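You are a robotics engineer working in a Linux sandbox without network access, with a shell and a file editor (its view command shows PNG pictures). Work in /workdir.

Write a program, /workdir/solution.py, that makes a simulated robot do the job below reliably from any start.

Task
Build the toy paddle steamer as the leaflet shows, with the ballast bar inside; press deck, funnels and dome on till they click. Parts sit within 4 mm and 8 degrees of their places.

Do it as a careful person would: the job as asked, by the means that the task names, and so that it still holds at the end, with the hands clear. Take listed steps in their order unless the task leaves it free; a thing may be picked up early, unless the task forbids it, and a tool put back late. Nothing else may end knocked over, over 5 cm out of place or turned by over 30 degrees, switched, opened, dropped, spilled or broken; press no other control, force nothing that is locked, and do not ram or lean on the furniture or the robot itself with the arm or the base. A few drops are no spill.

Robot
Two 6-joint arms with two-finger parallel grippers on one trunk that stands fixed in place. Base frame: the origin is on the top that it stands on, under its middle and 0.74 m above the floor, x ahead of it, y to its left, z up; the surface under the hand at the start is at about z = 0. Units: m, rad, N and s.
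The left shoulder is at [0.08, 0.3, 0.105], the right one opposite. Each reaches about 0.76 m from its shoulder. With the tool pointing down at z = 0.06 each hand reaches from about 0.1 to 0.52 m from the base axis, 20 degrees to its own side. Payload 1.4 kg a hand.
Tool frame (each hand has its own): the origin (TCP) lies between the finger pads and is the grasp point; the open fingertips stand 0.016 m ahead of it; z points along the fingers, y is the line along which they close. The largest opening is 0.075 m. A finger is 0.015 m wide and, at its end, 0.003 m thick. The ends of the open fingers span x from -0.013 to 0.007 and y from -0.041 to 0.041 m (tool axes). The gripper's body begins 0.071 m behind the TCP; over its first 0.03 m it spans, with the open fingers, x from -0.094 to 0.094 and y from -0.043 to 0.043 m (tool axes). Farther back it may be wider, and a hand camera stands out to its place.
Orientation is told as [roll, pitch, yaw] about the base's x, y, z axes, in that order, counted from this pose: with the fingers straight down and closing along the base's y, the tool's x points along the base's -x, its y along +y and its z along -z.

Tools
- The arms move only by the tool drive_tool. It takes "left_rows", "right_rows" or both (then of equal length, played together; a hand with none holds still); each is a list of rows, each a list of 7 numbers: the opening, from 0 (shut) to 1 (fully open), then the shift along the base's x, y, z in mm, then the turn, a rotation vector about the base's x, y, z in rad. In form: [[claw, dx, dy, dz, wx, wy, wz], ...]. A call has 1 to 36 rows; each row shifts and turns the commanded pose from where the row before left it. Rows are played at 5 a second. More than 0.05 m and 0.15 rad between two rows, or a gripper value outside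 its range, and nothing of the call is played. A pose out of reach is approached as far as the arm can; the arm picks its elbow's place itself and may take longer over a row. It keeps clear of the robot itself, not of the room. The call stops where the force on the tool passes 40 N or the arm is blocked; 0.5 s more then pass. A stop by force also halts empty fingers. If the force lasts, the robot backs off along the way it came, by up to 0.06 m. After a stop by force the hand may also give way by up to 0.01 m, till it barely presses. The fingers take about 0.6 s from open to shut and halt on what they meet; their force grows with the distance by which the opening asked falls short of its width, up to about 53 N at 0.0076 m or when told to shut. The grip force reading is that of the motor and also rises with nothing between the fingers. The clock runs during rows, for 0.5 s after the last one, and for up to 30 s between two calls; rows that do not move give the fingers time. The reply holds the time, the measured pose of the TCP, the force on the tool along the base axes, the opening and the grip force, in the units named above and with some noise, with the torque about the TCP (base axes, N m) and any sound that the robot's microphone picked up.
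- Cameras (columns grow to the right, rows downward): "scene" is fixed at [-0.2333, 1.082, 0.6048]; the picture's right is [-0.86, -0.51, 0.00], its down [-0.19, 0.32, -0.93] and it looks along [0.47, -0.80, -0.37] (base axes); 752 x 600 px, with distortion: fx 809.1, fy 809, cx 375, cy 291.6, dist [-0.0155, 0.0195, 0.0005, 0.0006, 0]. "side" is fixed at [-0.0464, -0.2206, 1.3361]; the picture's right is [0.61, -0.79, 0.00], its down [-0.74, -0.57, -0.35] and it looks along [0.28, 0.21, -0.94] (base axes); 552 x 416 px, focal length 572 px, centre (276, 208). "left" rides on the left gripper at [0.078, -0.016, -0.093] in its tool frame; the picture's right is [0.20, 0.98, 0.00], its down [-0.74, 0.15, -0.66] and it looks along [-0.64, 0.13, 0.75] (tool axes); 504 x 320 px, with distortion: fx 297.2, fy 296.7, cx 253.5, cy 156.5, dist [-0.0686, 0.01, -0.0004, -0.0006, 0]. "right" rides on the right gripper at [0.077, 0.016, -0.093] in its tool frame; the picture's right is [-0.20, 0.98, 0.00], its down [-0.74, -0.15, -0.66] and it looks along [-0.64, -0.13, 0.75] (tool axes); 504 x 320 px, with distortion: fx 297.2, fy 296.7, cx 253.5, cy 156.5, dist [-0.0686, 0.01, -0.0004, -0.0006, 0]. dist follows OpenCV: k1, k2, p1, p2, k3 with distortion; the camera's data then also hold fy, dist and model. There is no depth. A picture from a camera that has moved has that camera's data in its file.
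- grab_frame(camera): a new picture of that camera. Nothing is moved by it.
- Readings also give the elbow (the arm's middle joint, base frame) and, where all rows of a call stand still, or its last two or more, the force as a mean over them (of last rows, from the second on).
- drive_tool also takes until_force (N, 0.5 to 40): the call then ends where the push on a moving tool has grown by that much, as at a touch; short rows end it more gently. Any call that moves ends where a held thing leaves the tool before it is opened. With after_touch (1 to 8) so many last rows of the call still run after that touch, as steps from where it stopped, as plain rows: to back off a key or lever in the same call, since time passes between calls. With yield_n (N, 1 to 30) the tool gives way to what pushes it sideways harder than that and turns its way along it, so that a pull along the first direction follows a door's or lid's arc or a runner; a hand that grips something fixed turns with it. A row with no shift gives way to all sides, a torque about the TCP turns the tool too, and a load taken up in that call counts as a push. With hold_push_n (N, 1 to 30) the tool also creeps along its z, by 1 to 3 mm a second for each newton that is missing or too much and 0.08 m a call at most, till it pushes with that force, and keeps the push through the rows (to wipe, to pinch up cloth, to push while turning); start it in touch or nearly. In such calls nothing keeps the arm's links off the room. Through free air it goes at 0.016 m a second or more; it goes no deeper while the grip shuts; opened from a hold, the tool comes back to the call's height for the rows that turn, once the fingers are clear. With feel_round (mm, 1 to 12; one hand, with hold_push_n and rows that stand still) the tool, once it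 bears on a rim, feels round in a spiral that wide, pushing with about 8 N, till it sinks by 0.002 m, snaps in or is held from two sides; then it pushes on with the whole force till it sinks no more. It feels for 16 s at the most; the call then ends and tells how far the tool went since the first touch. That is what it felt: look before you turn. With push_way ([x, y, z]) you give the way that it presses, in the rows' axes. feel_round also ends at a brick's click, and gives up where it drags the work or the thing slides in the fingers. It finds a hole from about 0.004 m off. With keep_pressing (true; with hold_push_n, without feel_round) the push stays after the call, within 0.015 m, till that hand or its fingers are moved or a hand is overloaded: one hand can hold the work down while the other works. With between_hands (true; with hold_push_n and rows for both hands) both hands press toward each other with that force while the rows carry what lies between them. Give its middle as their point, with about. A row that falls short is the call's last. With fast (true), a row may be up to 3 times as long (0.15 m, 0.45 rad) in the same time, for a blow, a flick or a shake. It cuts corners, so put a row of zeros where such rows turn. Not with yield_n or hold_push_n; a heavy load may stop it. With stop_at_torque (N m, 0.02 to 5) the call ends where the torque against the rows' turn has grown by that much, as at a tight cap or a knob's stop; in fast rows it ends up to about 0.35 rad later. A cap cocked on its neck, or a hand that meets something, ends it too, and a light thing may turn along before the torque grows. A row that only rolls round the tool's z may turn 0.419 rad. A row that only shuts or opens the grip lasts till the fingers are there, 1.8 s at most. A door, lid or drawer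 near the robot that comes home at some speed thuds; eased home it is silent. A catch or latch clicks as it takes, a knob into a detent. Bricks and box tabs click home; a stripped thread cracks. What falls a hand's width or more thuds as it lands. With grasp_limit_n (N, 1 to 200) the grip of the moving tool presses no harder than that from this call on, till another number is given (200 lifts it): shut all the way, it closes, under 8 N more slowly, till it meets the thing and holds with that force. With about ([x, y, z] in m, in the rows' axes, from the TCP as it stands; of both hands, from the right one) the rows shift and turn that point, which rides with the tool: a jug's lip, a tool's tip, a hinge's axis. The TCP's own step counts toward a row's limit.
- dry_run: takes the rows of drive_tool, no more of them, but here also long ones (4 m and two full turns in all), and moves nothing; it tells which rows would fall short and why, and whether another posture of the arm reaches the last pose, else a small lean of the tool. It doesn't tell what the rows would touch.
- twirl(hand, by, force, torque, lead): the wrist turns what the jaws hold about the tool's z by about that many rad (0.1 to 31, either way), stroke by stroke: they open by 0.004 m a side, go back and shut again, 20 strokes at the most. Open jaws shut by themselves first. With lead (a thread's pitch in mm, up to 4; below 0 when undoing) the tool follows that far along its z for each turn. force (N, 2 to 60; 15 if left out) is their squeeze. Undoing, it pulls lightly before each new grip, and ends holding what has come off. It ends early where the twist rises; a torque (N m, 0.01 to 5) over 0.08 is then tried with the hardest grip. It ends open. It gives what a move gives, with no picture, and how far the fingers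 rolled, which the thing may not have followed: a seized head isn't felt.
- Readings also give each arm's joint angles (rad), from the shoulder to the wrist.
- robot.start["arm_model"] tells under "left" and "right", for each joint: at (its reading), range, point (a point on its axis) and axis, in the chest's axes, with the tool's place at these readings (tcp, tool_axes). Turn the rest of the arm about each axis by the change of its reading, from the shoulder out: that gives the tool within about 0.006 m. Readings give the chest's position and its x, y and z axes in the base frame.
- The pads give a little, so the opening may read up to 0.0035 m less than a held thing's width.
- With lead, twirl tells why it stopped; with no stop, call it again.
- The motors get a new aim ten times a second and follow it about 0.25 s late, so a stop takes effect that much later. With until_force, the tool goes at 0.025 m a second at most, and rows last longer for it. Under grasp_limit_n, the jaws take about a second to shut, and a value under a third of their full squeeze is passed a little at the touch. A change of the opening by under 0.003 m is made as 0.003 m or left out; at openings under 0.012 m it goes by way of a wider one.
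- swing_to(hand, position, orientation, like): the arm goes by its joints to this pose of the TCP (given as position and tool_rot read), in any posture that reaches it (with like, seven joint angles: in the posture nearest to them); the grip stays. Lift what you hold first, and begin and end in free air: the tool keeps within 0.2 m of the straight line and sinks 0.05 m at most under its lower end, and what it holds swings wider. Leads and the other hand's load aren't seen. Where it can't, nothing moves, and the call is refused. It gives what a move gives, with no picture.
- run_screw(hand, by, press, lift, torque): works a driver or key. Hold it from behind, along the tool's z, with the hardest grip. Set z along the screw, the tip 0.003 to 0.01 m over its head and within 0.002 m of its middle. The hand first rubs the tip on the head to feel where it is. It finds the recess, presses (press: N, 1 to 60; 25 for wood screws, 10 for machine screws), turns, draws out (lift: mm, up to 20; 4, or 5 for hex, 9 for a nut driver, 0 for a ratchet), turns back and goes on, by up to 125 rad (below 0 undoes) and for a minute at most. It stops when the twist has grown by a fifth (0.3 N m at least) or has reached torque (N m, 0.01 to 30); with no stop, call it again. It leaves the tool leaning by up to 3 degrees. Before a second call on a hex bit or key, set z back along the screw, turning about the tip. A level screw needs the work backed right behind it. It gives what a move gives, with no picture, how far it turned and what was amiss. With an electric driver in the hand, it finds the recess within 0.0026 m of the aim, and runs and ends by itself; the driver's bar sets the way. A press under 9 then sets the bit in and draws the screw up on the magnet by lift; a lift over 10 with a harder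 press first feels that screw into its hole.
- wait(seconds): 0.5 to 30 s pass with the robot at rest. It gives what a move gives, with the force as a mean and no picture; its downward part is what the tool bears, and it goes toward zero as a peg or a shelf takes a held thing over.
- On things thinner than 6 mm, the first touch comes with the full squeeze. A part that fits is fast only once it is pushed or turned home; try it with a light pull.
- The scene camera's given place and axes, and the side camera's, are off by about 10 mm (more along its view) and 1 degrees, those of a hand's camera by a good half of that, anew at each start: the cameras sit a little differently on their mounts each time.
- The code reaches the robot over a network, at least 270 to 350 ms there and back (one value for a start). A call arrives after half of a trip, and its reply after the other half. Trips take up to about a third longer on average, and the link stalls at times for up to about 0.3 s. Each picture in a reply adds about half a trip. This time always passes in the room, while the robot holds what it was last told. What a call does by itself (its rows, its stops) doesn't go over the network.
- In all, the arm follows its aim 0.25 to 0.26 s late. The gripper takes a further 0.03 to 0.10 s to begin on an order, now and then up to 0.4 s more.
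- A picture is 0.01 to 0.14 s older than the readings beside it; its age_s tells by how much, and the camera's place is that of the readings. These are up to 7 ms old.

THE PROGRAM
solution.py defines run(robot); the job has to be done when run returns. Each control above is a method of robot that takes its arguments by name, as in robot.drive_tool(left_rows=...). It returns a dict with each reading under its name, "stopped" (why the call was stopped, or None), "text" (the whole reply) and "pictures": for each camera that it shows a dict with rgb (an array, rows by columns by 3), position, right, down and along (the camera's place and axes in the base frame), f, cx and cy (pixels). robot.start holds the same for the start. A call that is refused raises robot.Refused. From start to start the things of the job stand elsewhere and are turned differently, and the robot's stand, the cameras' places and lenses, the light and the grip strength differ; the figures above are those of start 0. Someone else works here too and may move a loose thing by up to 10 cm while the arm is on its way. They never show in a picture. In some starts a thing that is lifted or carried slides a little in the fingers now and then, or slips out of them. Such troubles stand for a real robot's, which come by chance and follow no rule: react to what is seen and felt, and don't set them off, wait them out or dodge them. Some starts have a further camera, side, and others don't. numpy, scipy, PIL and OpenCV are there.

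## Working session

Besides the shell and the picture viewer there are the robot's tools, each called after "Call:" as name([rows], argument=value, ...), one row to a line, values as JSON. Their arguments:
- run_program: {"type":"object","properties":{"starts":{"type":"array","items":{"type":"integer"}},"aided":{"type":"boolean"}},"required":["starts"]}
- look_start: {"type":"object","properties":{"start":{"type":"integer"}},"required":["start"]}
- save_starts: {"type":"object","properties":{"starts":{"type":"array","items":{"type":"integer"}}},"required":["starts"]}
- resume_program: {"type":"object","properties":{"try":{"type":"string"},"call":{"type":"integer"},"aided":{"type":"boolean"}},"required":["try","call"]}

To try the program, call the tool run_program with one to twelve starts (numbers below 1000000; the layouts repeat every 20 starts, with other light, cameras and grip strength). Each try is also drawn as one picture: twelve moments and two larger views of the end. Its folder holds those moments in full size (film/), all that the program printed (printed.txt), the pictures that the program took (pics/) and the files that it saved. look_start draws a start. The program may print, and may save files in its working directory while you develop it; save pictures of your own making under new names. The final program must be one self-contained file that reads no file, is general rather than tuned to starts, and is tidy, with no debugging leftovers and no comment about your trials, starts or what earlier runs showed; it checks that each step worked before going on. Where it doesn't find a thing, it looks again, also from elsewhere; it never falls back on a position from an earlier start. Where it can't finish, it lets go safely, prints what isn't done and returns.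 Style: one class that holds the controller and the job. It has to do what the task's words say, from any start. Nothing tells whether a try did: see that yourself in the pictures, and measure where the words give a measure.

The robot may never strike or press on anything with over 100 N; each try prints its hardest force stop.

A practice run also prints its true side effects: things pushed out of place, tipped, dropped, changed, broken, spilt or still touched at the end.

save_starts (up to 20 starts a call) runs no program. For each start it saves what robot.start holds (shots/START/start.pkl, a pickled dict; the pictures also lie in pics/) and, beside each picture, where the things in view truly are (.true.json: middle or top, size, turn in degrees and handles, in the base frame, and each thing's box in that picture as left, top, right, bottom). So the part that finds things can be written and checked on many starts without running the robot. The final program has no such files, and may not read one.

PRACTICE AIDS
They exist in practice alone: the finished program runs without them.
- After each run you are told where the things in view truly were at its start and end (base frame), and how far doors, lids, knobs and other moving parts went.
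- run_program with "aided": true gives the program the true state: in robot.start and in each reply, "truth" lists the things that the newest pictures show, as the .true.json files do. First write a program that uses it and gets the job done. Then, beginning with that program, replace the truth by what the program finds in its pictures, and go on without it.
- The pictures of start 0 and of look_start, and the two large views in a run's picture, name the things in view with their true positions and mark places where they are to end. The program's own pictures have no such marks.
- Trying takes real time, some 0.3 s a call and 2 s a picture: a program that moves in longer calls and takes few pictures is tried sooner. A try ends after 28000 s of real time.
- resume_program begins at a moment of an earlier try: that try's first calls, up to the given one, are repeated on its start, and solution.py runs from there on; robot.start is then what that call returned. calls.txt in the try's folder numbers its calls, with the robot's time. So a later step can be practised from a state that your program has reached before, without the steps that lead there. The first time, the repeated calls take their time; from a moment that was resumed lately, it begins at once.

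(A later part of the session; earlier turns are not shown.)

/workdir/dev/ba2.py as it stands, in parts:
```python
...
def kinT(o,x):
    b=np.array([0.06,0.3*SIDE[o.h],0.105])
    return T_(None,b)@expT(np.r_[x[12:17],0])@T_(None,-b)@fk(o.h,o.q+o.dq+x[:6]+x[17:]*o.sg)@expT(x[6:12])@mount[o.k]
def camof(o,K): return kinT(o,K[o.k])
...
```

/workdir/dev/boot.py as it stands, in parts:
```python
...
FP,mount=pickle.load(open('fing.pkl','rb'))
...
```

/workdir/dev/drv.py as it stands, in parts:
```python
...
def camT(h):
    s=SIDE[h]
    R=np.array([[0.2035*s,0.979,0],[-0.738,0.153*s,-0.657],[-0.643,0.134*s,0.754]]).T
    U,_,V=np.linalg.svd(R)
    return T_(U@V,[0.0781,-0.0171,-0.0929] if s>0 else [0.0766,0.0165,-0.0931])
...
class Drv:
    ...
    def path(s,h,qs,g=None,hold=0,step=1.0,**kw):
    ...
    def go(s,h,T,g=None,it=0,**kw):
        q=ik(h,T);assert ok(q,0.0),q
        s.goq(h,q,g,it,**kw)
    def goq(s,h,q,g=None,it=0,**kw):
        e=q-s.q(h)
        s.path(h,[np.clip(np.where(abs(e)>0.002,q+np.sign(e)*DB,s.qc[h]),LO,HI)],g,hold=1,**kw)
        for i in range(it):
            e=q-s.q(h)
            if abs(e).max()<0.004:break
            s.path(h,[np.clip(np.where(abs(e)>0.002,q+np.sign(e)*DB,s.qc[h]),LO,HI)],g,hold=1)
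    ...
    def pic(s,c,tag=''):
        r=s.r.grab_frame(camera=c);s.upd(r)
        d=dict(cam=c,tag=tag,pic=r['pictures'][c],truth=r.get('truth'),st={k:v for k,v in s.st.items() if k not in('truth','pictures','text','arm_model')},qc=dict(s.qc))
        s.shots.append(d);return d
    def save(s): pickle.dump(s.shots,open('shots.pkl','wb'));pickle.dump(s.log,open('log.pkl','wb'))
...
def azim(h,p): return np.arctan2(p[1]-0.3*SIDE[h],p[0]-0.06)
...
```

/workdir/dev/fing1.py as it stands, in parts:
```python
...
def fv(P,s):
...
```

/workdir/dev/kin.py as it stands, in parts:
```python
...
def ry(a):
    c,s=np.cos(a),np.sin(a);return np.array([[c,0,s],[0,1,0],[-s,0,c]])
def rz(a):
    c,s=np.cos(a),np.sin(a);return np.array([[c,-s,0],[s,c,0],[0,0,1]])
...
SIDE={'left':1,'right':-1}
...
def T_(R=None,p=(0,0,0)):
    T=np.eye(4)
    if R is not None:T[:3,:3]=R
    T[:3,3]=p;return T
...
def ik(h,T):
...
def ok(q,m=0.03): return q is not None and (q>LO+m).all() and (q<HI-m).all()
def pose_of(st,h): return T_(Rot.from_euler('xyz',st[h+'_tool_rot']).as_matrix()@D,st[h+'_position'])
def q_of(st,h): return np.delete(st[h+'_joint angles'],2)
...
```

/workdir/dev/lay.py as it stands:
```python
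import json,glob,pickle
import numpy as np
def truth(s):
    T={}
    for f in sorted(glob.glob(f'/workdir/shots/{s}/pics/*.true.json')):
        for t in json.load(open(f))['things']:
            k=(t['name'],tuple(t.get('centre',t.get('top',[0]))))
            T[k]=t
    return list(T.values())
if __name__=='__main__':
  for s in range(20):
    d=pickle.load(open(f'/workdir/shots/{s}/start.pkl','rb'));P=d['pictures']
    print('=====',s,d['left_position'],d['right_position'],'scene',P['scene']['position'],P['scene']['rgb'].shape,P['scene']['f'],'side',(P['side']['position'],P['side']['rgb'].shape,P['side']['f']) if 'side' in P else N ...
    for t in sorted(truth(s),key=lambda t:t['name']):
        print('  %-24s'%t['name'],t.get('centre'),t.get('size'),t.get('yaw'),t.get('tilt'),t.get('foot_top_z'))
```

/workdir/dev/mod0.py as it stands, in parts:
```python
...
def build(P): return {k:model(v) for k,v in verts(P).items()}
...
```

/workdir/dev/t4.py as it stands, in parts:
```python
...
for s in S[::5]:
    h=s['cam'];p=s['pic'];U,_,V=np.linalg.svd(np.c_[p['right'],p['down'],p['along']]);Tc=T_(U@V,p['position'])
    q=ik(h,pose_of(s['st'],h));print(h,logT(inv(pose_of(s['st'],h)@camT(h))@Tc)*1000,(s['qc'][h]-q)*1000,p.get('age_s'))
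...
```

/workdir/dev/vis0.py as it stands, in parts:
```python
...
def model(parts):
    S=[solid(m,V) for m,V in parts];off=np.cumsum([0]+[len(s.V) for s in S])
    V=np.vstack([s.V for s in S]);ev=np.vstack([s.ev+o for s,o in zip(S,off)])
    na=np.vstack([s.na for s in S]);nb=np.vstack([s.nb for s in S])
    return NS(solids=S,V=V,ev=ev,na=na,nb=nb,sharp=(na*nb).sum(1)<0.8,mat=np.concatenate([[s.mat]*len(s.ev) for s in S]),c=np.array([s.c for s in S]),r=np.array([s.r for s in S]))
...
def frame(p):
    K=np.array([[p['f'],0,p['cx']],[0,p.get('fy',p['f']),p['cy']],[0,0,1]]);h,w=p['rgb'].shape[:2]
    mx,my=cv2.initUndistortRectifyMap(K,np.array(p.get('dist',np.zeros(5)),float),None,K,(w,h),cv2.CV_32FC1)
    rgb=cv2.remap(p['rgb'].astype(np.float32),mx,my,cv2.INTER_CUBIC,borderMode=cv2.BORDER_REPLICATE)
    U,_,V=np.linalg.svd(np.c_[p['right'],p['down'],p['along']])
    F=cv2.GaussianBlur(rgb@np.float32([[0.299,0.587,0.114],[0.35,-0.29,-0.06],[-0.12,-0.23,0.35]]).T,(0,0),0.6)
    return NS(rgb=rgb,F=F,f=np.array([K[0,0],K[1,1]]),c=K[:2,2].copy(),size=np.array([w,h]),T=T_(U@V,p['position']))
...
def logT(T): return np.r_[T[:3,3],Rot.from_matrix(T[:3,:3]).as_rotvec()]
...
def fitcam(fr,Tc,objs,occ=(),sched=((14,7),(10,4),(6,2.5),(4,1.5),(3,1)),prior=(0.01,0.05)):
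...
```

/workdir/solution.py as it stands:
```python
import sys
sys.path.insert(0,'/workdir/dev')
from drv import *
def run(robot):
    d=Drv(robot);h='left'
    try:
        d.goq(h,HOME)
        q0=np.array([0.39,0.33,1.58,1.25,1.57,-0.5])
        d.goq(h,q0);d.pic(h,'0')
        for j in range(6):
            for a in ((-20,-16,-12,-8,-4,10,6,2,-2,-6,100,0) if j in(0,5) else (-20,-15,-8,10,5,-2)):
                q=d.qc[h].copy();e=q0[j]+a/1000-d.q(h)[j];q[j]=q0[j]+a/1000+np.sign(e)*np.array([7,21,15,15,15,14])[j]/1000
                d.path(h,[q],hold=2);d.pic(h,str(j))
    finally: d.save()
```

Call:
run_program(starts=[0], aided=true)

```text
start 0: the program ran to its end; ended at 98 s after 99 calls; force stops 0; side effects: none; picture: runs/007_start0/film.png
truly, at the start (base frame, m): ballast bar middle [0.252, 0.201, 0.017], turned -133.0 degrees; paddle wheel middle [0.27, 0.279, 0.036], turned -90.0 degrees; toy cabin middle [0.376, 0.301, 0.023], turned -105.0 degrees; cabin roof middle [0.465, -0.12, 0.03], turned -90.0 degrees; toy wheelhouse middle [0.195, -0.141, 0.024], turned 127.0 degrees; toy lifebuoy middle [0.218, -0.215, 0.014], turned -42.0 degrees; toy barrel middle [0.424, -0.235, 0.022], turned 51.0 degrees; toy mast middle [0.275, -0.11, 0.049], turned -90.0 degrees; toy deck middle [0.465, 0.315, 0.04], turned -90.0 degrees; toy funnel middle [0.456, 0.179, 0.02], turned 143.0 degrees; toy funnel middle [0.433, 0.114, 0.02], turned 11.0 degrees; wheelhouse dome middle [0.513, -0.241, 0.018], turned 46.0 degrees; grey work board middle [0.365, 0.08, 0.02], turned -90.0 degrees; toy hull middle [0.345, 0.081, 0.037], turned -90.0 degrees; paddle steamer leaflet middle [0.615, 0.093, 0.133], turned -90.0 degrees; yellow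 t-shirt middle [0.324, 0.614, 0.032], its own corners (two of the hem, then the upper outer ends) [[0.235, 0.606, 0.002], [0.309, 0.619, 0.001], [0.368, 0.516, 0.001], [0.265, 0.69, 0.001]], the middle of its top edge [0.411, 0.591, 0.002], 22% lying open
truly, at the end (base frame, m): ballast bar middle [0.252, 0.201, 0.017], turned -133.0 degrees; paddle wheel middle [0.27, 0.279, 0.036], turned -90.0 degrees; toy cabin middle [0.376, 0.301, 0.023], turned -105.0 degrees; cabin roof middle [0.465, -0.12, 0.03], turned -90.0 degrees; toy wheelhouse middle [0.195, -0.141, 0.024], turned 127.0 degrees; toy lifebuoy middle [0.218, -0.215, 0.014], turned -42.0 degrees; toy barrel middle [0.424, -0.235, 0.022], turned 51.0 degrees; toy mast middle [0.275, -0.11, 0.049], turned -90.0 degrees; toy deck middle [0.465, 0.315, 0.04], turned -90.0 degrees; toy funnel middle [0.456, 0.179, 0.02], turned 143.0 degrees; toy funnel middle [0.433, 0.114, 0.02], turned 11.0 degrees; wheelhouse dome middle [0.513, -0.241, 0.018], turned 46.0 degrees; grey work board middle [0.365, 0.08, 0.02], turned -90.0 degrees; toy hull middle [0.345, 0.081, 0.037], turned -90.0 degrees; paddle steamer leaflet middle [0.615, 0.093, 0.133], turned -90.0 degrees; yellow t-shirt middle [0.324, 0.614, 0.032], its own corners (two of the hem, then the upper outer ends) [[0.235, 0.606, 0.002], [0.309, 0.619, 0.001], [0.368, 0.516, 0.001], [0.265, 0.69, 0.001]], the middle of its top edge [0.411, 0.591, 0.002], 22% lying open
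```

```bash
cd /workdir/dev; cat > t5.py <<'E'
from ba2 import *
np.set_printoptions(precision=1)
P,out,objs,K=pickle.load(open('ba.pkl','rb'));M=build({**P0,**P})
S=pickle.load(open('../runs/007_start0/shots.pkl','rb'));h='left';k=(0,h)
ob=[(M[b.name],b.T) for b in objs if b.name in('hull','cabin','deck')];q0=None
for s in S:
    fr=frame(s['pic']);q=ik(h,fr.T@inv(camT(h)));o=NS(h=h,k=k,q=q,dq=0*q,sg=0*q);Tc=camof(o,K)
    Tm,sc,H=fitcam(fr,Tc,ob,out[0].occ,sched=((6,2.5),(4,1.5),(3,1),(3,.7),(3,.7)),prior=(0.02,0.1))
    J=np.array([logT(inv(Tc)@kinT(o,K[k]+1e-5*e))/1e-5 for e in np.eye(NK)[:6]]).T
    d=np.linalg.solve(J,logT(inv(Tc)@Tm))
    if q0 is None:q0=q
    print(s['tag'],'q',(q-q0)*1000,'c',((s['qc'][h]-q)*1000).round(0),'true-read',d*1000)
E
python3 t5.py
```

```text
0 q [0. 0. 0. 0. 0. 0.] c [  5.  11.  13. -13.  -7. -15.] true-read [-2.   2.2 -6.5  6.7  2.  -0.4]
0 q [-19.2  -1.2   7.9  -6.3   0.5  -2. ] c [-10.  12.   5.  -6.  -8. -13.] true-read [ 5.4  4.1 -7.9  7.4  2.1  0.3]
0 q [-12.6  -1.    6.8  -5.4   0.1  -1.2] c [  2.  12.   6.  -7.  -7. -14.] true-read [-1.2  3.6 -6.2  5.8  2.5 -0.5]
0 q [-17.5  -1.4   7.7  -5.9   0.2  -3.4] c [ -4.  12.   5.  -7.  -7. -12.] true-read [ 3.5  4.6 -7.8  6.9  2.2 -0.6]
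0 q [-10.9  -0.9   7.4  -7.6  -0.1  -3.5] c [  8.  12.   5.  -5.  -7. -11.] true-read [-2.2  3.4 -6.2  6.1  2.4 -0.3]
0 q [-6.8 -1.2  8.4 -7.9 -0.2 -2.7] c [  8.  12.   4.  -5.  -7. -12.] true-read [-2.3  3.9 -7.6  7.   2.9 -0.4]
0 q [13.5 -1.1  8.3 -7.1  0.  -2.2] c [  2.  12.   4.  -6.  -7. -13.] true-read [-2.2  3.7 -7.3  5.3  1.4 -1.4]
0 q [ 7.2 -0.8  8.7 -7.3  0.7 -2.8] c [-10.  12.   4.  -5.  -8. -12.] true-read [ 4.1  2.9 -7.2  5.1  0.6 -0.8]
0 q [ 2.9 -1.6  8.1 -7.3 -0.2 -3.6] c [-10.  12.   4.  -5.  -7. -11.] true-read [ 5.1  4.  -6.7  5.2  1.9  0.1]
0 q [ 0.9 -1.3  8.4 -7.5  0.8 -3.1] c [-12.  12.   4.  -5.  -8. -12.] true-read [ 4.7  3.8 -7.4  5.8  1.2 -0.2]
0 q [-1.6 -0.8  9.1 -8.6  1.  -3.3] c [-13.  12.   3.  -4.  -8. -12.] true-read [ 4.7  3.4 -8.1  7.   1.  -0.1]
0 q [109.3  -0.3   5.1  -5.9  -1.9  -0.1] c [ -4.  11.   8.  -7.  -5. -15.] true-read [ 1.3  3.6 -5.4  2.7 -0.3 -2.2]
0 q [-3.3 -1.3  9.5 -7.1  0.4 -2.4] c [ -6.  12.   3.  -6.  -7. -13.] true-read [ 0.1  3.9 -7.3  5.7  1.7 -1.2]
1 q [ -6.8 -35.9   7.9  -6.    0.8  -3.3] c [ -2. -19.   5.  -7.  -8. -12.] true-read [ 3.7  4.2 -4.   4.9  1.8  0.2]
1 q [ -6.4 -28.2  11.1  -6.7   0.3  -3.1] c [ -3.  20.   2.  -6.  -7. -12.] true-read [ 3.4  3.  -6.9  5.4  2.3 -0. ]
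1 q [ -6.2 -18.   12.6  -7.5   0.8  -2.8] c [ -3.  17.   0.  -5.  -8. -12.] true-read [ 3.2  3.  -7.7  5.7  1.7 -0.3]
1 q [-7.4  0.5 11.7 -6.9 -0.7 -3.4] c [ -2.  16.   1.  -6.  -6. -12.] true-read [ 4.3  2.7 -6.3  4.9  2.8 -0.3]
1 q [-6.  -2.4 10.4 -4.2  0.9 -3.1] c [ -3. -28.   2.  -9.  -8. -12.] true-read [ 2.9  5.4 -4.8  2.   1.2 -0.6]
1 q [-7.2 -7.3  9.2 -4.2  0.5 -3. ] c [ -2. -30.   3.  -9.  -8. -12.] true-read [ 4.2  5.  -4.1  2.6  1.7 -0.5]
2 q [ -6.8 -10.7 -18.7  -5.7   0.4  -3. ] c [ -2. -27. -20.  -7.  -8. -12.] true-read [ 3.5  6.8 -5.8  5.   2.1 -0.8]
2 q [ -6.6 -14.  -19.4  -6.2   0.8  -2.8] c [ -2. -23. -14.  -7.  -8. -12.] true-read [ 3.3  6.1 -4.9  5.3  1.6 -1.3]
2 q [ -5.9 -14.5  -5.8  -5.7   0.8  -2.4] c [ -3. -23.   9.  -7.  -8. -13.] true-read [ 2.6  4.9 -4.4  4.1  1.6 -1.2]
2 q [ -6.5 -16.   15.3  -5.9   0.8  -2.9] c [ -2. -21.   6.  -7.  -8. -12.] true-read [ 3.7  4.7 -4.4  3.7  1.8 -0.1]
2 q [ -6.4 -16.3   2.1  -4.5   0.8  -2.9] c [ -3. -21. -15.  -8.  -8. -12.] true-read [ 3.5  5.4 -4.3  3.4  2.  -0.1]
2 q [ -6.5 -16.7   1.7  -4.8   0.8  -3. ] c [ -3. -21. -22.  -8.  -8. -12.] true-read [ 3.5  5.7 -4.5  3.6  1.7 -0.2]
3 q [ -6.3 -15.9  -0.4 -18.3   0.4  -2.9] c [ -3. -21. -20. -13.  -7. -12.] true-read [ 2.8  5.  -3.3  5.4  1.6 -1.3]
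3 q [ -5.1 -16.4  -1.   -9.    0.8  -2.4] c [ -4. -21. -19.  12.  -8. -13.] true-read [ 1.6  5.2 -4.2  0.1  1.3 -1.5]
3 q [ -5.  -16.5  -1.1  -2.6   1.   -3.2] c [ -4. -21. -19.  13.  -8. -12.] true-read [ 1.6  5.2 -3.8 -0.7  1.2 -0.7]
3 q [ -5.  -16.2  -1.   16.    0.7  -3.2] c [ -4. -21. -19.  12.  -8. -12.] true-read [ 2.   5.1 -4.  -0.5  1.7  0.1]
3 q [ -5.8 -17.3   0.4   7.    1.1  -2.6] c [ -3. -20. -21. -14.  -8. -12.] true-read [ 2.8  6.3 -5.4  5.   1.4 -0.5]
3 q [ -7.  -16.5  -0.9  -2.2   1.2  -2.9] c [ -2. -21. -20. -12.  -8. -12.] true-read [ 3.8  4.9 -3.9  4.2  1.2 -0.4]
4 q [ -7.1 -15.8  -3.6  -3.2 -10.8  -3.3] c [ -2. -21. -17. -11. -15. -12.] true-read [ 4.   4.3 -3.9  5.3  3.4  0.1]
4 q [ -7.3 -15.7  -4.2  -2.1  -5.8  -3.1] c [ -2. -21. -16. -12.  15. -12.] true-read [ 4.2  3.9 -2.9  3.9 -1.8 -0.3]
4 q [ -7.1 -15.9  -3.2  -2.9   0.8  -2.9] c [ -2. -21. -17. -11.  15. -12.] true-read [ 4.   4.7 -4.6  5.5 -2.1 -0.6]
4 q [ -6.8 -16.4  -3.5  -3.   20.7  -3.4] c [ -2. -21. -17. -11.  13. -11.] true-read [ 3.5  5.9 -5.1  5.1 -1.9 -0. ]
4 q [ -6.5 -16.3  -2.5 -11.2  16.1  -3.2] c [ -3. -21. -18.  -3. -17. -12.] true-read [ 3.   5.7 -6.   6.9  2.5 -0.9]
4 q [ -6.1 -17.   -2.2  -9.9  10.3  -2.7] c [ -3. -20. -18.  -4. -18. -12.] true-read [ 2.9  6.4 -6.3  5.4  3.1 -0.9]
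5 q [ -6.8 -15.6  -3.1  -9.6   4.6 -19.4] c [ -2. -22. -17.  -4. -13. -15.] true-read [ 3.8  5.2 -5.5  5.   3.3 -0.6]
5 q [ -7.2 -18.4  -3.5  -9.4   4.9 -17.4] c [ -2. -19. -17.  -4. -13.  14.] true-read [ 4.4  6.3 -5.   4.7  3.4 -2.1]
5 q [ -7.2 -18.4  -3.6  -9.4   4.9 -17.4] c [ -2. -19. -17.  -4. -13.  18.] true-read [ 4.4  6.3 -5.1  4.8  3.4 -2.2]
5 q [ -5.3 -17.7  -3.4  -9.1   5.5  -2. ] c [ -4. -20. -17.  -5. -14.   7.] true-read [ 2.   4.5 -4.3  3.9  2.  -3.1]
5 q [ -7.4 -18.6  -2.6 -10.4   4.8  -4.7] c [ -2. -19. -18.  -3. -13. -14.] true-read [ 4.1  5.6 -5.3  5.4  2.7 -0.4]
5 q [ -5.3 -17.7  -2.6 -10.    5.5  10.1] c [ -4. -20. -18.  -4. -14.  13.] true-read [ 1.6  4.9 -5.7  5.5  1.4 -3.8]
5 q [ -5.9 -17.7  -2.9  -9.4   5.4   5.2] c [ -3. -20. -17.  -4. -13. -14.] true-read [ 2.2  4.1 -4.4  4.   1.4 -1.6]
5 q [ -5.9 -17.7  -2.9  -9.4   5.4   5.2] c [ -3. -19. -17.  -4. -13. -18.] true-read [ 2.2  4.1 -4.3  3.9  1.4 -1.6]
5 q [ -6.8 -19.   -2.5 -10.1   4.8  -2.4] c [ -2. -18. -18.  -4. -13. -14.] true-read [ 3.5  6.1 -5.5  5.1  2.6 -1. ]
5 q [ -6.3 -18.   -3.   -9.3   5.4  -6.9] c [ -3. -19. -17.  -4. -13. -14.] true-read [ 3.   5.3 -5.2  4.5  2.1 -0.4]
5 q [ -8.  -17.4  -3.4  -8.5   3.8  97.1] c [ -1. -20. -17.  -5. -12.  16.] true-read [ 4.2  4.5 -4.3  2.9  1.6 -3.6]
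5 q [ -7.1 -17.7  -3.3  -8.6   4.3  -2.2] c [ -2. -20. -17.  -5. -12. -13.] true-read [ 3.6  4.7 -4.6  3.5  1.7 -1.3]
```

```bash
mkdir -p /workdir/src; cd /workdir/src; cat > a_geo.py <<'E'
"""Builds the toy paddle steamer with two arms and their hand cameras.

Every part is known by a small solid model.  The models are matched to the pictures of the
hand cameras, and one Kalman filter holds both the poses of the parts and the errors of the
arms' readings.  For each part a planner picks the hand and the grasp, with a stop on the work
board if the part has to be turned over or round.  The part is lined up over its place by sight,
lowered into it, pressed if it has to click, and looked at again before the next one is taken.
"""
from types import SimpleNamespace as Record

import cv2
import numpy as np
from numpy.lib.stride_tricks import sliding_window_view
from scipy.spatial import ConvexHull, cKDTree
from scipy.spatial.transform import Rotation

X, Y, Z = 0, 1, 2
MM = 0.001
HALF, QUARTER = np.pi, np.pi / 2


# ---------------------------------------------------------------------------------------------
# Rigid motions: 4 x 4 matrices, singly or in stacks
# ---------------------------------------------------------------------------------------------

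def norm(v):
    return np.linalg.norm(v, axis=-1)


def unit(v):
    return v / (norm(v)[..., None] + 1e-12)


def turn(axis, angle):
    angle = np.asarray(angle, float)
    pose = np.zeros(angle.shape + (4, 4)) + np.eye(4)
    i, j = (axis + 1) % 3, (axis + 2) % 3
    pose[..., i, i] = pose[..., j, j] = np.cos(angle)
    pose[..., j, i] = np.sin(angle)
    pose[..., i, j] = -np.sin(angle)
    return pose


def shift(offset):
    offset = np.asarray(offset, float)
    pose = np.zeros(offset.shape[:-1] + (4, 4)) + np.eye(4)
    pose[..., :3, 3] = offset
    return pose


def lifted(pose, height):
    return shift(np.multiply.outer(height, [0, 0, 1])) @ pose


def inverse(pose):
    return np.linalg.inv(pose)


def apply(pose, points):
    return points @ np.swapaxes(pose[..., :3, :3], -1, -2) + pose[..., None, :3, 3]


def point_of(pose, point):
    return pose[..., :3, :3] @ point + pose[..., :3, 3]


def motion(vector):
    """The pose for a shift and a rotation vector, given as six numbers."""
    vector = np.array(vector, float)
    pose = shift(vector[..., :3])
    pose[..., :3, :3] = Rotation.from_rotvec(vector[..., 3:]).as_matrix()
    return pose


def vector_of(pose):
    """The six numbers of a pose; undoes motion."""
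    turned = Rotation.from_matrix(pose[..., :3, :3]).as_rotvec()
    return np.concatenate([pose[..., :3, 3], turned], axis=-1)


def swing(start, end):
    """The smallest rotation that takes one direction to another."""
    axis = np.cross(start, end)
    angle = np.arctan2(norm(axis), np.dot(start, end))
    if norm(axis) < 1e-9:
        axis = np.cross(start, np.eye(3)[np.argmin(np.abs(start))])
    return motion(np.r_[0, 0, 0, unit(axis) * angle])


def spread(frame, deviations):
    """The covariance of a pose whose six deviations are given in a frame fixed to it."""
    axes = frame[:3, :3]
    carry = np.block([[axes, np.cross(frame[:3, 3], axes.T).T], [np.zeros((3, 3)), axes]])
    return carry @ np.diag(np.square(deviations)) @ carry.T


# ---------------------------------------------------------------------------------------------
# The arms
# ---------------------------------------------------------------------------------------------

SIDES = {"left": 1, "right": -1}
JOINT_LOW = np.array([-2.583, -1.535, 0.035, -1.535, 0.035, -2.059])
JOINT_HIGH = np.array([3.019, 2.059, 3.054, 1.535, 3.106, 2.059])
STIFFNESS = np.array([80, 80, 80, 10, 10, 10.0])          # N m / rad
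FRICTION = np.array([8, 20, 15, 13, 15, 14]) * 0.001      # rad by which a joint trails its command
PARKED = np.array([-0.25, -0.2, 1.5, 1.35, 1.57, 0.0])
FULL_OPENING = 0.075
FINGERS_DOWN = turn(Y, HALF)


def forward(side, q):
    """The pose of the tool for joint angles."""
    q = np.moveaxis(q, -1, 0)
    return (shift([0.06, 0.3 * side, 0.105]) @ turn(Z, -side * q[0]) @ shift([0.02, 0, 0])
            @ turn(Y, q[1]) @ shift([0, 0, 0.264]) @ turn(Y, q[2]) @ shift([-0.06, 0, 0.245])
            @ turn(Y, q[3]) @ shift([0, 0, 0.0748]) @ turn(X, -side * (q[4] - QUARTER))
            @ turn(Z, -side * q[5]) @ shift([0.044, 0, 0.1655]))


def backward(side, tool):
    """The joint angles for a pose of the tool; the elbow is left straight where it is too far."""
    wrist = point_of(tool, [-0.044, 0, -0.1655]) - [0.06, 0.3 * side, 0.105]
    heading = np.arctan2(wrist[..., 1], wrist[..., 0])
    hand = turn(Z, -heading) @ tool
    pitch = np.arctan2(hand[..., 0, 2], hand[..., 2, 2]) % (2 * np.pi)
    lean = -np.arcsin(np.clip(hand[..., 1, 2], -1, 1))
    roll = np.arctan2(hand[..., 1, 0], hand[..., 1, 1])
    out = norm(wrist[..., :2]) - 0.02 - 0.0748 * np.sin(pitch)
    up = wrist[..., 2] - 0.0748 * np.cos(pitch)
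    upper, fore = 0.264, np.hypot(0.245, 0.06)
    bend = np.arccos(np.clip((out**2 + up**2 - upper**2 - fore**2) / (2 * upper * fore), -1, 1))
    shoulder = np.arctan2(out, up) - np.arctan2(fore * np.sin(bend), upper + fore * np.cos(bend))
    elbow = bend + np.arctan2(0.06, 0.245)
    return np.stack([-side * heading, shoulder, elbow, pitch - shoulder - elbow,
                     QUARTER - side * lean, -side * roll], axis=-1)


def joint_room(q):
    """How far the tightest joint is from the end of the range that is put to use."""
    low = np.maximum(JOINT_LOW, [-1.7, -1.0, 0.45, -1.0, 0.5, -9])
    high = np.minimum(JOINT_HIGH, [1.7, 1.7, 2.9, 9, 2.64, 9])
    return np.minimum(q - low, high - q).min(axis=-1)


def tool_jacobian(side, q):
    """How the tool centre point moves with each joint (3 x 6)."""
    moved = forward(side, q + 1e-5 * np.eye(6))[:, :3, 3]
    return (moved - forward(side, q)[:3, 3]).T / 1e-5


def read_tool(reply, hand):
    pose = shift(reply[hand + "_position"])
    pose[:3, :3] = Rotation.from_euler("xyz", reply[hand + "_tool_rot"]).as_matrix()
    return pose @ FINGERS_DOWN


def read_camera(picture):
    pose = shift(picture["position"])
    axes = np.c_[picture["right"], picture["down"], picture["along"]]
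    pose[:3, :3] = Rotation.from_matrix(axes).as_matrix()
    return pose


def hand_balls(opening):
    """Balls that cover the hand, in the tool frame: centres and radii, with a safety margin."""
    balls = []
    for z, thickness, margin, count in [(12.2, 2.7, 0, 4), (8.5, 3.4, 0, 4), (4, 4.2, 0, 5),
                                        (-2, 5.3, 0, 5), (-9, 6.6, 0.5, 5), (-18, 9.4, 1, 5),
                                        (-30, 14.4, 1.5, 5), (-45, 20.6, 2, 4), (-62, 27, 2, 4)]:
        radius = thickness / 2
        rear = -6.8 - 0.89 * (13.5 - z)
        for x in np.linspace(rear + radius, 5.9 - radius, count):
            y = opening / 2 / MM + radius + margin
            balls += [(x, side * y, z, radius + margin) for side in (1, -1)]
    balls += [(x, y, -88, 24) for x in (-76, -44, -12) for y in (-25, 0, 25)]
    balls += [(-44, 0, -125, 42), (-44, 0, -170, 50), (78, 0, -100, 36), (35, 0, -115, 20)]
    balls = np.array(balls) * MM
    return balls[:, :3], balls[:, 3]


E
cat > b_parts.py <<'E'
# ---------------------------------------------------------------------------------------------
# Solid models: unions of convex pieces, measured in mm
# ---------------------------------------------------------------------------------------------

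(NOTHING, RED, YELLOW, BLUE, GREEN, ORANGE, WHITE, BLACK, WOOD, GREY, HOLE, PADDLES) = range(12)


def box(xs, ys, zs):
    """Corners of a box; a single number stands for the span from minus to plus that much."""
    xs, ys, zs = [(-span, span) if np.isscalar(span) else span for span in (xs, ys, zs)]
    return np.array([(x, y, z) for x in xs for y in ys for z in zs], float)


def lathe(profile, x=0.0, sides=32):
    """Corners of a body of revolution about an upright axis, from (radius, height) pairs."""
    angle = (np.arange(sides) + 0.5) * 2 * np.pi / sides
    ring = np.c_[np.cos(angle), np.sin(angle), 0 * angle] * 2 / (1 + np.cos(np.pi / sides))
    return np.vstack([ring * radius + [x, 0, z] for radius, z in profile])


def rod(radius, bottom, top, x=0.0):
    return lathe([(radius, bottom), (radius, top)], x)


def peg(radius, bottom, top, x=0.0):
    return lathe([(radius, bottom), (radius, top - 1.5), (radius - 1.5, top)], x)


def piece(paint, corners):
    """A convex piece: its planes, its edges with the normals beside them, and surface points."""
    corners = np.asarray(corners, float) * MM
    hull = ConvexHull(corners)
    normals = hull.equations[:, :3]
    edges = np.array([(*np.delete(hull.simplices[i], k), i, j)
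                      for i, beside in enumerate(hull.neighbors) for k, j in enumerate(beside)
                      if i < j and normals[i] @ normals[j] < 0.99999])
    points = []
    for a, b, c in corners[hull.simplices]:
        steps = [np.linspace(0, 1, min(int(norm(far - a) / 0.002) + 2, 100)) for far in (b, c)]
        s, t = [grid.reshape(-1, 1) for grid in np.meshgrid(*steps)]
        points.append((a + s * (b - a) + t * (c - a))[(s + t)[:, 0] <= 1.001])
    centre = (corners.min(axis=0) + corners.max(axis=0)) / 2
    return Record(paint=paint, corners=corners, planes=np.unique(hull.equations.round(6), axis=0),
                  ends=corners[edges[:, :2]], beside=normals[edges[:, 2:]], centre=centre,
                  radius=norm(corners - centre).max(), points=np.vstack(points))


def thinned(points, spacing):
    return points[np.unique(np.round(points / spacing), axis=0, return_index=True)[1]]


def solid(*painted):
    pieces = [piece(paint, corners) for paint, corners in painted]
    drawn = [p for p in pieces if p.paint != PADDLES]
    corners = np.vstack([p.corners for p in pieces])
    centre = (corners.min(axis=0) + corners.max(axis=0)) / 2
    beside = np.vstack([p.beside for p in drawn])
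    return Record(pieces=pieces, corners=corners[ConvexHull(corners).vertices], centre=centre,
                  radius=norm(corners - centre).max(), ends=np.vstack([p.ends for p in drawn]),
                  beside=beside, sharp=(beside[:, 0] * beside[:, 1]).sum(axis=1) < 0.6,
                  centres=np.array([p.centre for p in pieces]),
                  radii=np.array([p.radius for p in pieces]),
                  points=thinned(np.vstack([corners] + [p.points for p in pieces]), 0.002))


def hull_solid():
    bow = [(x, side * y, z) for x, y in [(86.7, 37.2), (110, 33.4), (135, 19.2), (149.4, 0.05)]
           for side in (1, -1) for z in (0.3, 37)]
    painted = [(RED, box((-93.8, 86.7), 37.2, (0.3, 5.8))), (RED, bow),
               (RED, box((-93.8, -86.8), 37.2, (0.3, 37))),
               (RED, rod(8.7, 37, 55.7, 118)), (HOLE, rod(4.2, 37, 55.75, 118))]
    for side in (1, -1):
        fork = (side * 28.7, side * 36.9)
        painted += [(RED, box((-93.8, 86.7), (side * 29.9, side * 37.2), (0.3, 37))),
                    (RED, box(86.8, (side * 26.8, side * 29.9), (23, 27))),
                    (WHITE, box((-92, 86), (side * 36, side * 37.9), (25.2, 31))),
                    (RED, box((-138.7, -93.8), fork, (16.5, 29.5))),
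                    (RED, box((-138.7, -128.6), fork, (29.5, 42.7))),
                    (RED, box((-119.6, -109.4), fork, (29.5, 42.7))),
                    (RED, box((side * 30.8, side * 33.7), 13.7, (5.8, 12.4))),
                    (RED, box((14, 30.8), (side * 10.8, side * 13.7), (5.8, 12.4))),
                    (RED, box((-30.8, -14), (side * 10.8, side * 13.7), (5.8, 12.4)))]
    return solid(*painted)


def ring_solid(paint, radius, thickness):
    angle = np.arange(16) * np.pi / 8
    section = np.c_[radius + thickness * np.cos(angle), 0 * angle, thickness * np.sin(angle)]
    sections = apply(turn(Z, np.arange(25) * np.pi / 12), section)
    return solid(*[(paint, np.vstack(sections[i:i + 2])) for i in range(24)])


def finger_solid(side):
    """One finger in the tool frame, with its pad at y = 0."""
    levels = [[(5.9, inner, z), (5.9, outer, z), (rear, rear_inner, z), (rear, rear_outer, z)]
              for z, inner, outer, rear, rear_inner, rear_outer in FINGER_LEVELS]
    levels = np.array(levels) * [1, side, 1]
    return solid((BLACK, np.vstack(levels[:2])), (BLACK, np.vstack(levels[1:])))


E
cd ../dev; python3 -c "
from boot import *
for m,V in fv(FP,1):print(V)
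print(FP)"
```

```text
[[  5.87  -0.16  13.73]
 [  5.87   2.57  13.73]
 [ -6.8   -0.47  12.38]
 [ -6.8    2.57  12.38]
 [  5.91   0.58 -12.65]
 [  5.91   7.21 -12.65]
 [-29.43   0.88 -12.65]
 [-29.43   5.77 -12.65]]
[[  5.91   0.58 -12.65]
 [  5.91   7.21 -12.65]
 [-29.43   0.88 -12.65]
 [-29.43   5.77 -12.65]
 [  5.96   2.64 -45.85]
 [  5.96  21.06 -45.85]
 [-59.43   2.68 -45.85]
 [-59.43  15.   -45.85]
 [  5.97   3.22 -55.24]
 [  5.97  24.84 -55.24]
 [-67.92   3.18 -55.24]
 [-67.92  24.84 -55.24]]
{'xf': np.float64(5.86921769852223), 'xb': np.float64(-6.796566256230313), 'yt': np.float64(2.571242109008436), 'yi0': np.float64(-0.15716333183110406), 'yi1': np.float64(-0.47058530189910097), 'zt': np.float64(13.728966356986627), 'ztb': np.float64(12.381877745278635), 'zc': np.float64(-12.65321473567884), 'yc': np.float64(7.213333142495041), 'zd': np.float64(-55.236242747800006), 'yd': np.float64(24.83882929655042), 'xfd': np.float64(5.974249667492576), 'yid': np.float64(3.2237283532007495), 'xbd': np.float64(-67.91946288434666), 'yib': np.float64(3.183506648717667), 'ze': np.float64(-62.0), 'zs': np.float64(-45.848135680544104), 'ys': np.float64(21.062785629442818), 'ybs': np.float64(15.0), 'yic': np.float64(0.5812560997009346)}
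```

```bash
cd /workdir/src; python3 - <<'E'
s=open('b_parts.py').read()
i=s.index('def finger_solid')
s=s[:i]+'''def finger_solid(opening):
    """Both fingers as the hand camera sees them, in the tool frame."""
    levels = np.array([
        [(5.9, -0.2, 13.7), (5.9, 2.6, 13.7), (-6.8, -0.4, 12.4), (-6.8, 2.6, 12.4)],
        [(5.9, 0.6, -12.7), (5.9, 7.2, -12.7), (-29.4, 0.9, -12.7), (-29.4, 5.8, -12.7)],
        [(5.9, 2.6, -45.9), (5.9, 21.1, -45.9), (-59.4, 2.7, -45.9), (-59.4, 15, -45.9)],
        [(5.9, 3.2, -55.2), (5.9, 24.8, -55.2), (-67.9, 3.2, -55.2), (-67.9, 24.8, -55.2)],
    ]) + [0, opening / 2 / MM, 0]
    return solid(*[(FINGER, np.vstack(span) * [1, side, 1])
                   for side in (1, -1) for span in (levels[:2], levels[1:])])


'''
s=s.replace("(NOTHING, RED, YELLOW, BLUE, GREEN, ORANGE, WHITE, BLACK, WOOD, GREY, HOLE, PADDLES) = range(12)","NOTHING, RED, YELLOW, BLUE, GREEN, ORANGE, WHITE, BLACK, WOOD, GREY, HOLE, PADDLES, FINGER = range(13)")
open('b_parts.py','w').write(s)
E
cat > ../dev/mk.sh <<'E'
#!/bin/sh
cd /workdir; cat src/[a-y]_*.py > dev/core.py
if [ "$1" = final ]; then cp dev/core.py solution.py; elif [ -n "$1" ]; then cat dev/core.py $1 > solution.py; fi
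E
chmod +x ../dev/mk.sh; ../dev/mk.sh; cd ../dev; cat > sv.py <<'E'
from core import *
from drv import camT
np.set_printoptions(precision=2,suppress=True,linewidth=200)
rng=np.random.default_rng(0)
q=rng.uniform([-0.8,-0.6,0.6,0.8,0.7,-1.95],[1.2,0.7,2.2,1.48,2.45,1.95],(300000,6)).round(2)
T=forward(1,q);C=T@camT('left');c,r=hand_balls(0.0);B=apply(T,c[-13:])
wall=lambda P:P[...,0]-0.468-0.51*np.minimum(P[...,2],0.27)
ok=(T[:,2,3]>0.19)&(C[:,2,3]<0.40)&(C[:,2,3]>0.28)&(C[:,2,2]<-0.75)&(B[...,2].min(1)>0.22)&(wall(B).max(1)<-0.1)&(wall(T[:,:3,3])<-0.06)&(B[...,0].min(1)>0.15)&(T[:,0,3]>0.17)&(B[...,1].min(1)>-0.0)
q,C=q[ok][:6000],C[ok][:6000];print(len(q))
G=np.array([(x,y,0.02) for x in np.arange(0.11,0.60,0.025) for y in np.arange(-0.55,0.551,0.025)]);mir=np.arange(len(G)).reshape(20,-1)[:,::-1].ravel()
P=apply(inverse(C),G);uv=P[...,:2]/P[...,2:]*297+[253,157]
F=apply(inverse(camT('left')),finger_solid(0).corners);m=np.zeros((320,504),np.uint8);cv2.fillConvexPoly(m,cv2.convexHull((F[:,:2]/F[:,2:]*297+[253,157]).astype(np.int32)),1);m[[0,-1]]=1;m[:,[0,-1]]=1
dist=cv2.distanceTransform(1-m,2,3);d=dist[np.clip(uv[...,1],0,319).astype(int),np.clip(uv[...,0],0,503).astype(int)]*P[...,2]/297
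ray=G-C[:,None,:3,3];cosv=-unit(ray)[...,2]
Q=np.clip((d-0.025)/0.03,0,1)*np.clip((cosv-0.6)/0.25,0,1)*np.clip(0.33/P[...,2],0,1)
Q2=Q[:,mir];val=lambda cov:(1-np.exp(-1.2*cov)).mean(-1)
N=5;sel=[]
for it in range(4*N):
    if len(sel)==N:sel.pop(0)
    cov=sum((Q[i]+Q2[i] for i in sel),np.zeros(len(G)));sel.append(val(cov+Q+Q2).argmax())
cov=sum(Q[i]+Q2[i] for i in sel);print(cov.reshape(20,-1)[::2,22::2].round(1))
for i in sorted(sel,key=lambda i:q[i,5]):print(q[i].tolist(),C[i,:3,3],C[i,:3,2],forward(1,q[i])[:3,3])
E
python3 sv.py
```

```text
5838
[[1.8 1.7 1.3 1.8 1.9 1.2 1.4 1.1 1.  1.  1.  1. ]
 [1.9 1.9 1.8 1.9 2.4 1.3 2.8 1.9 0.9 0.9 1.  1. ]
 [2.  2.4 1.8 1.7 1.8 0.9 1.8 1.5 1.9 0.9 0.9 1. ]
 [3.2 2.5 1.1 1.7 1.7 0.9 1.8 0.9 0.9 1.6 0.9 0.9]
 [2.4 1.6 1.3 1.8 1.4 0.9 1.8 0.9 0.9 0.9 0.8 0.9]
 [3.3 2.1 1.4 1.8 1.1 0.9 1.7 0.9 1.2 1.6 0.9 1.4]
 [3.1 2.9 1.8 1.6 1.8 1.3 2.5 1.7 1.5 1.6 2.6 2.4]
 [2.7 2.6 1.6 1.6 2.3 2.4 2.6 2.3 2.4 2.6 2.5 1.7]
 [2.1 1.9 1.4 1.5 1.5 2.2 2.1 2.5 2.6 2.5 1.8 1.7]
 [1.6 1.2 1.  1.1 1.1 0.7 1.6 1.4 2.1 1.7 1.6 1.4]]
[-0.13, -0.13, 1.63, 1.48, 2.2, -1.85] [0.29 0.47 0.39] [ 0.12 -0.07 -0.99] [0.31 0.47 0.26]
[0.92, -0.34, 1.89, 1.43, 2.42, -1.81] [0.28 0.23 0.39] [ 0.19 -0.03 -0.98] [0.31 0.22 0.27]
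[0.14, -0.42, 1.94, 1.15, 0.84, 1.73] [0.25 0.14 0.39] [ 0.22 -0.08 -0.97] [0.27 0.13 0.27]
[-0.66, -0.09, 1.57, 1.39, 0.93, 1.77] [0.37 0.37 0.4 ] [-0.01  0.03 -1.  ] [0.37 0.37 0.28]
[-0.39, -0.37, 1.84, 1.3, 0.93, 1.95] [0.34 0.27 0.39] [ 0.   -0.01 -1.  ] [0.34 0.27 0.27]
```

```bash
cd /workdir; cat > solution.py <<'E'
import sys,time
sys.path.insert(0,'/workdir/dev')
from drv import *
PARKED = np.array([-0.25, -0.2, 1.5, 1.35, 1.57, 0.0])
SV=np.array([[-0.13, -0.13, 1.63, 1.48, 2.2, -1.85],[0.92, -0.34, 1.89, 1.43, 2.42, -1.81],[0.14, -0.42, 1.94, 1.15, 0.84, 1.73],[-0.39, -0.37, 1.84, 1.3, 0.93, 1.95],[-0.66, -0.09, 1.57, 1.39, 0.93, 1.77]])
def run(robot):
    d=Drv(robot);tr=dict(d.truth);t0=time.time()
    try:
      for h in SIDE:
        d.shots.append(dict(cam=h,tag='start',pic=robot.start['pictures'][h],truth=robot.start['truth'],st={k:v for k,v in d.st.items() if k not in('truth','pictures','text','arm_model')},qc=dict(d.qc)))
      for h in SIDE:d.goq(h,PARKED,g=0)
      for h in SIDE:
        for q in SV:d.goq(h,q);d.pic(h,'survey')
        p=np.array(tr['toy hull']['centre'])+[0,0.04*SIDE[h],0]
        for dy in (1.3,-0.6):
            for out in np.arange(0,0.7,0.05):
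                az=azim(h,p);R=rz(az)@ry(-out)@rz(dy*SIDE[h])@D;C=camT(h)
                v=C[:3,:3]@[0,-0.25,1];v/=np.linalg.norm(v)
                for dist in np.arange(0.12,0.6,0.01):
                    T=T_(R,p-R@(C[:3,3]+v*dist))
                    if T[2,3]>=0.135:break
                if ok(ik(h,T),0.04):d.go(h,T);d.pic(h,'hull');break
        d.goq(h,PARKED)
    finally: d.save();print(round(t0),round(time.time()-t0))
E
```

```text
(no output)
```

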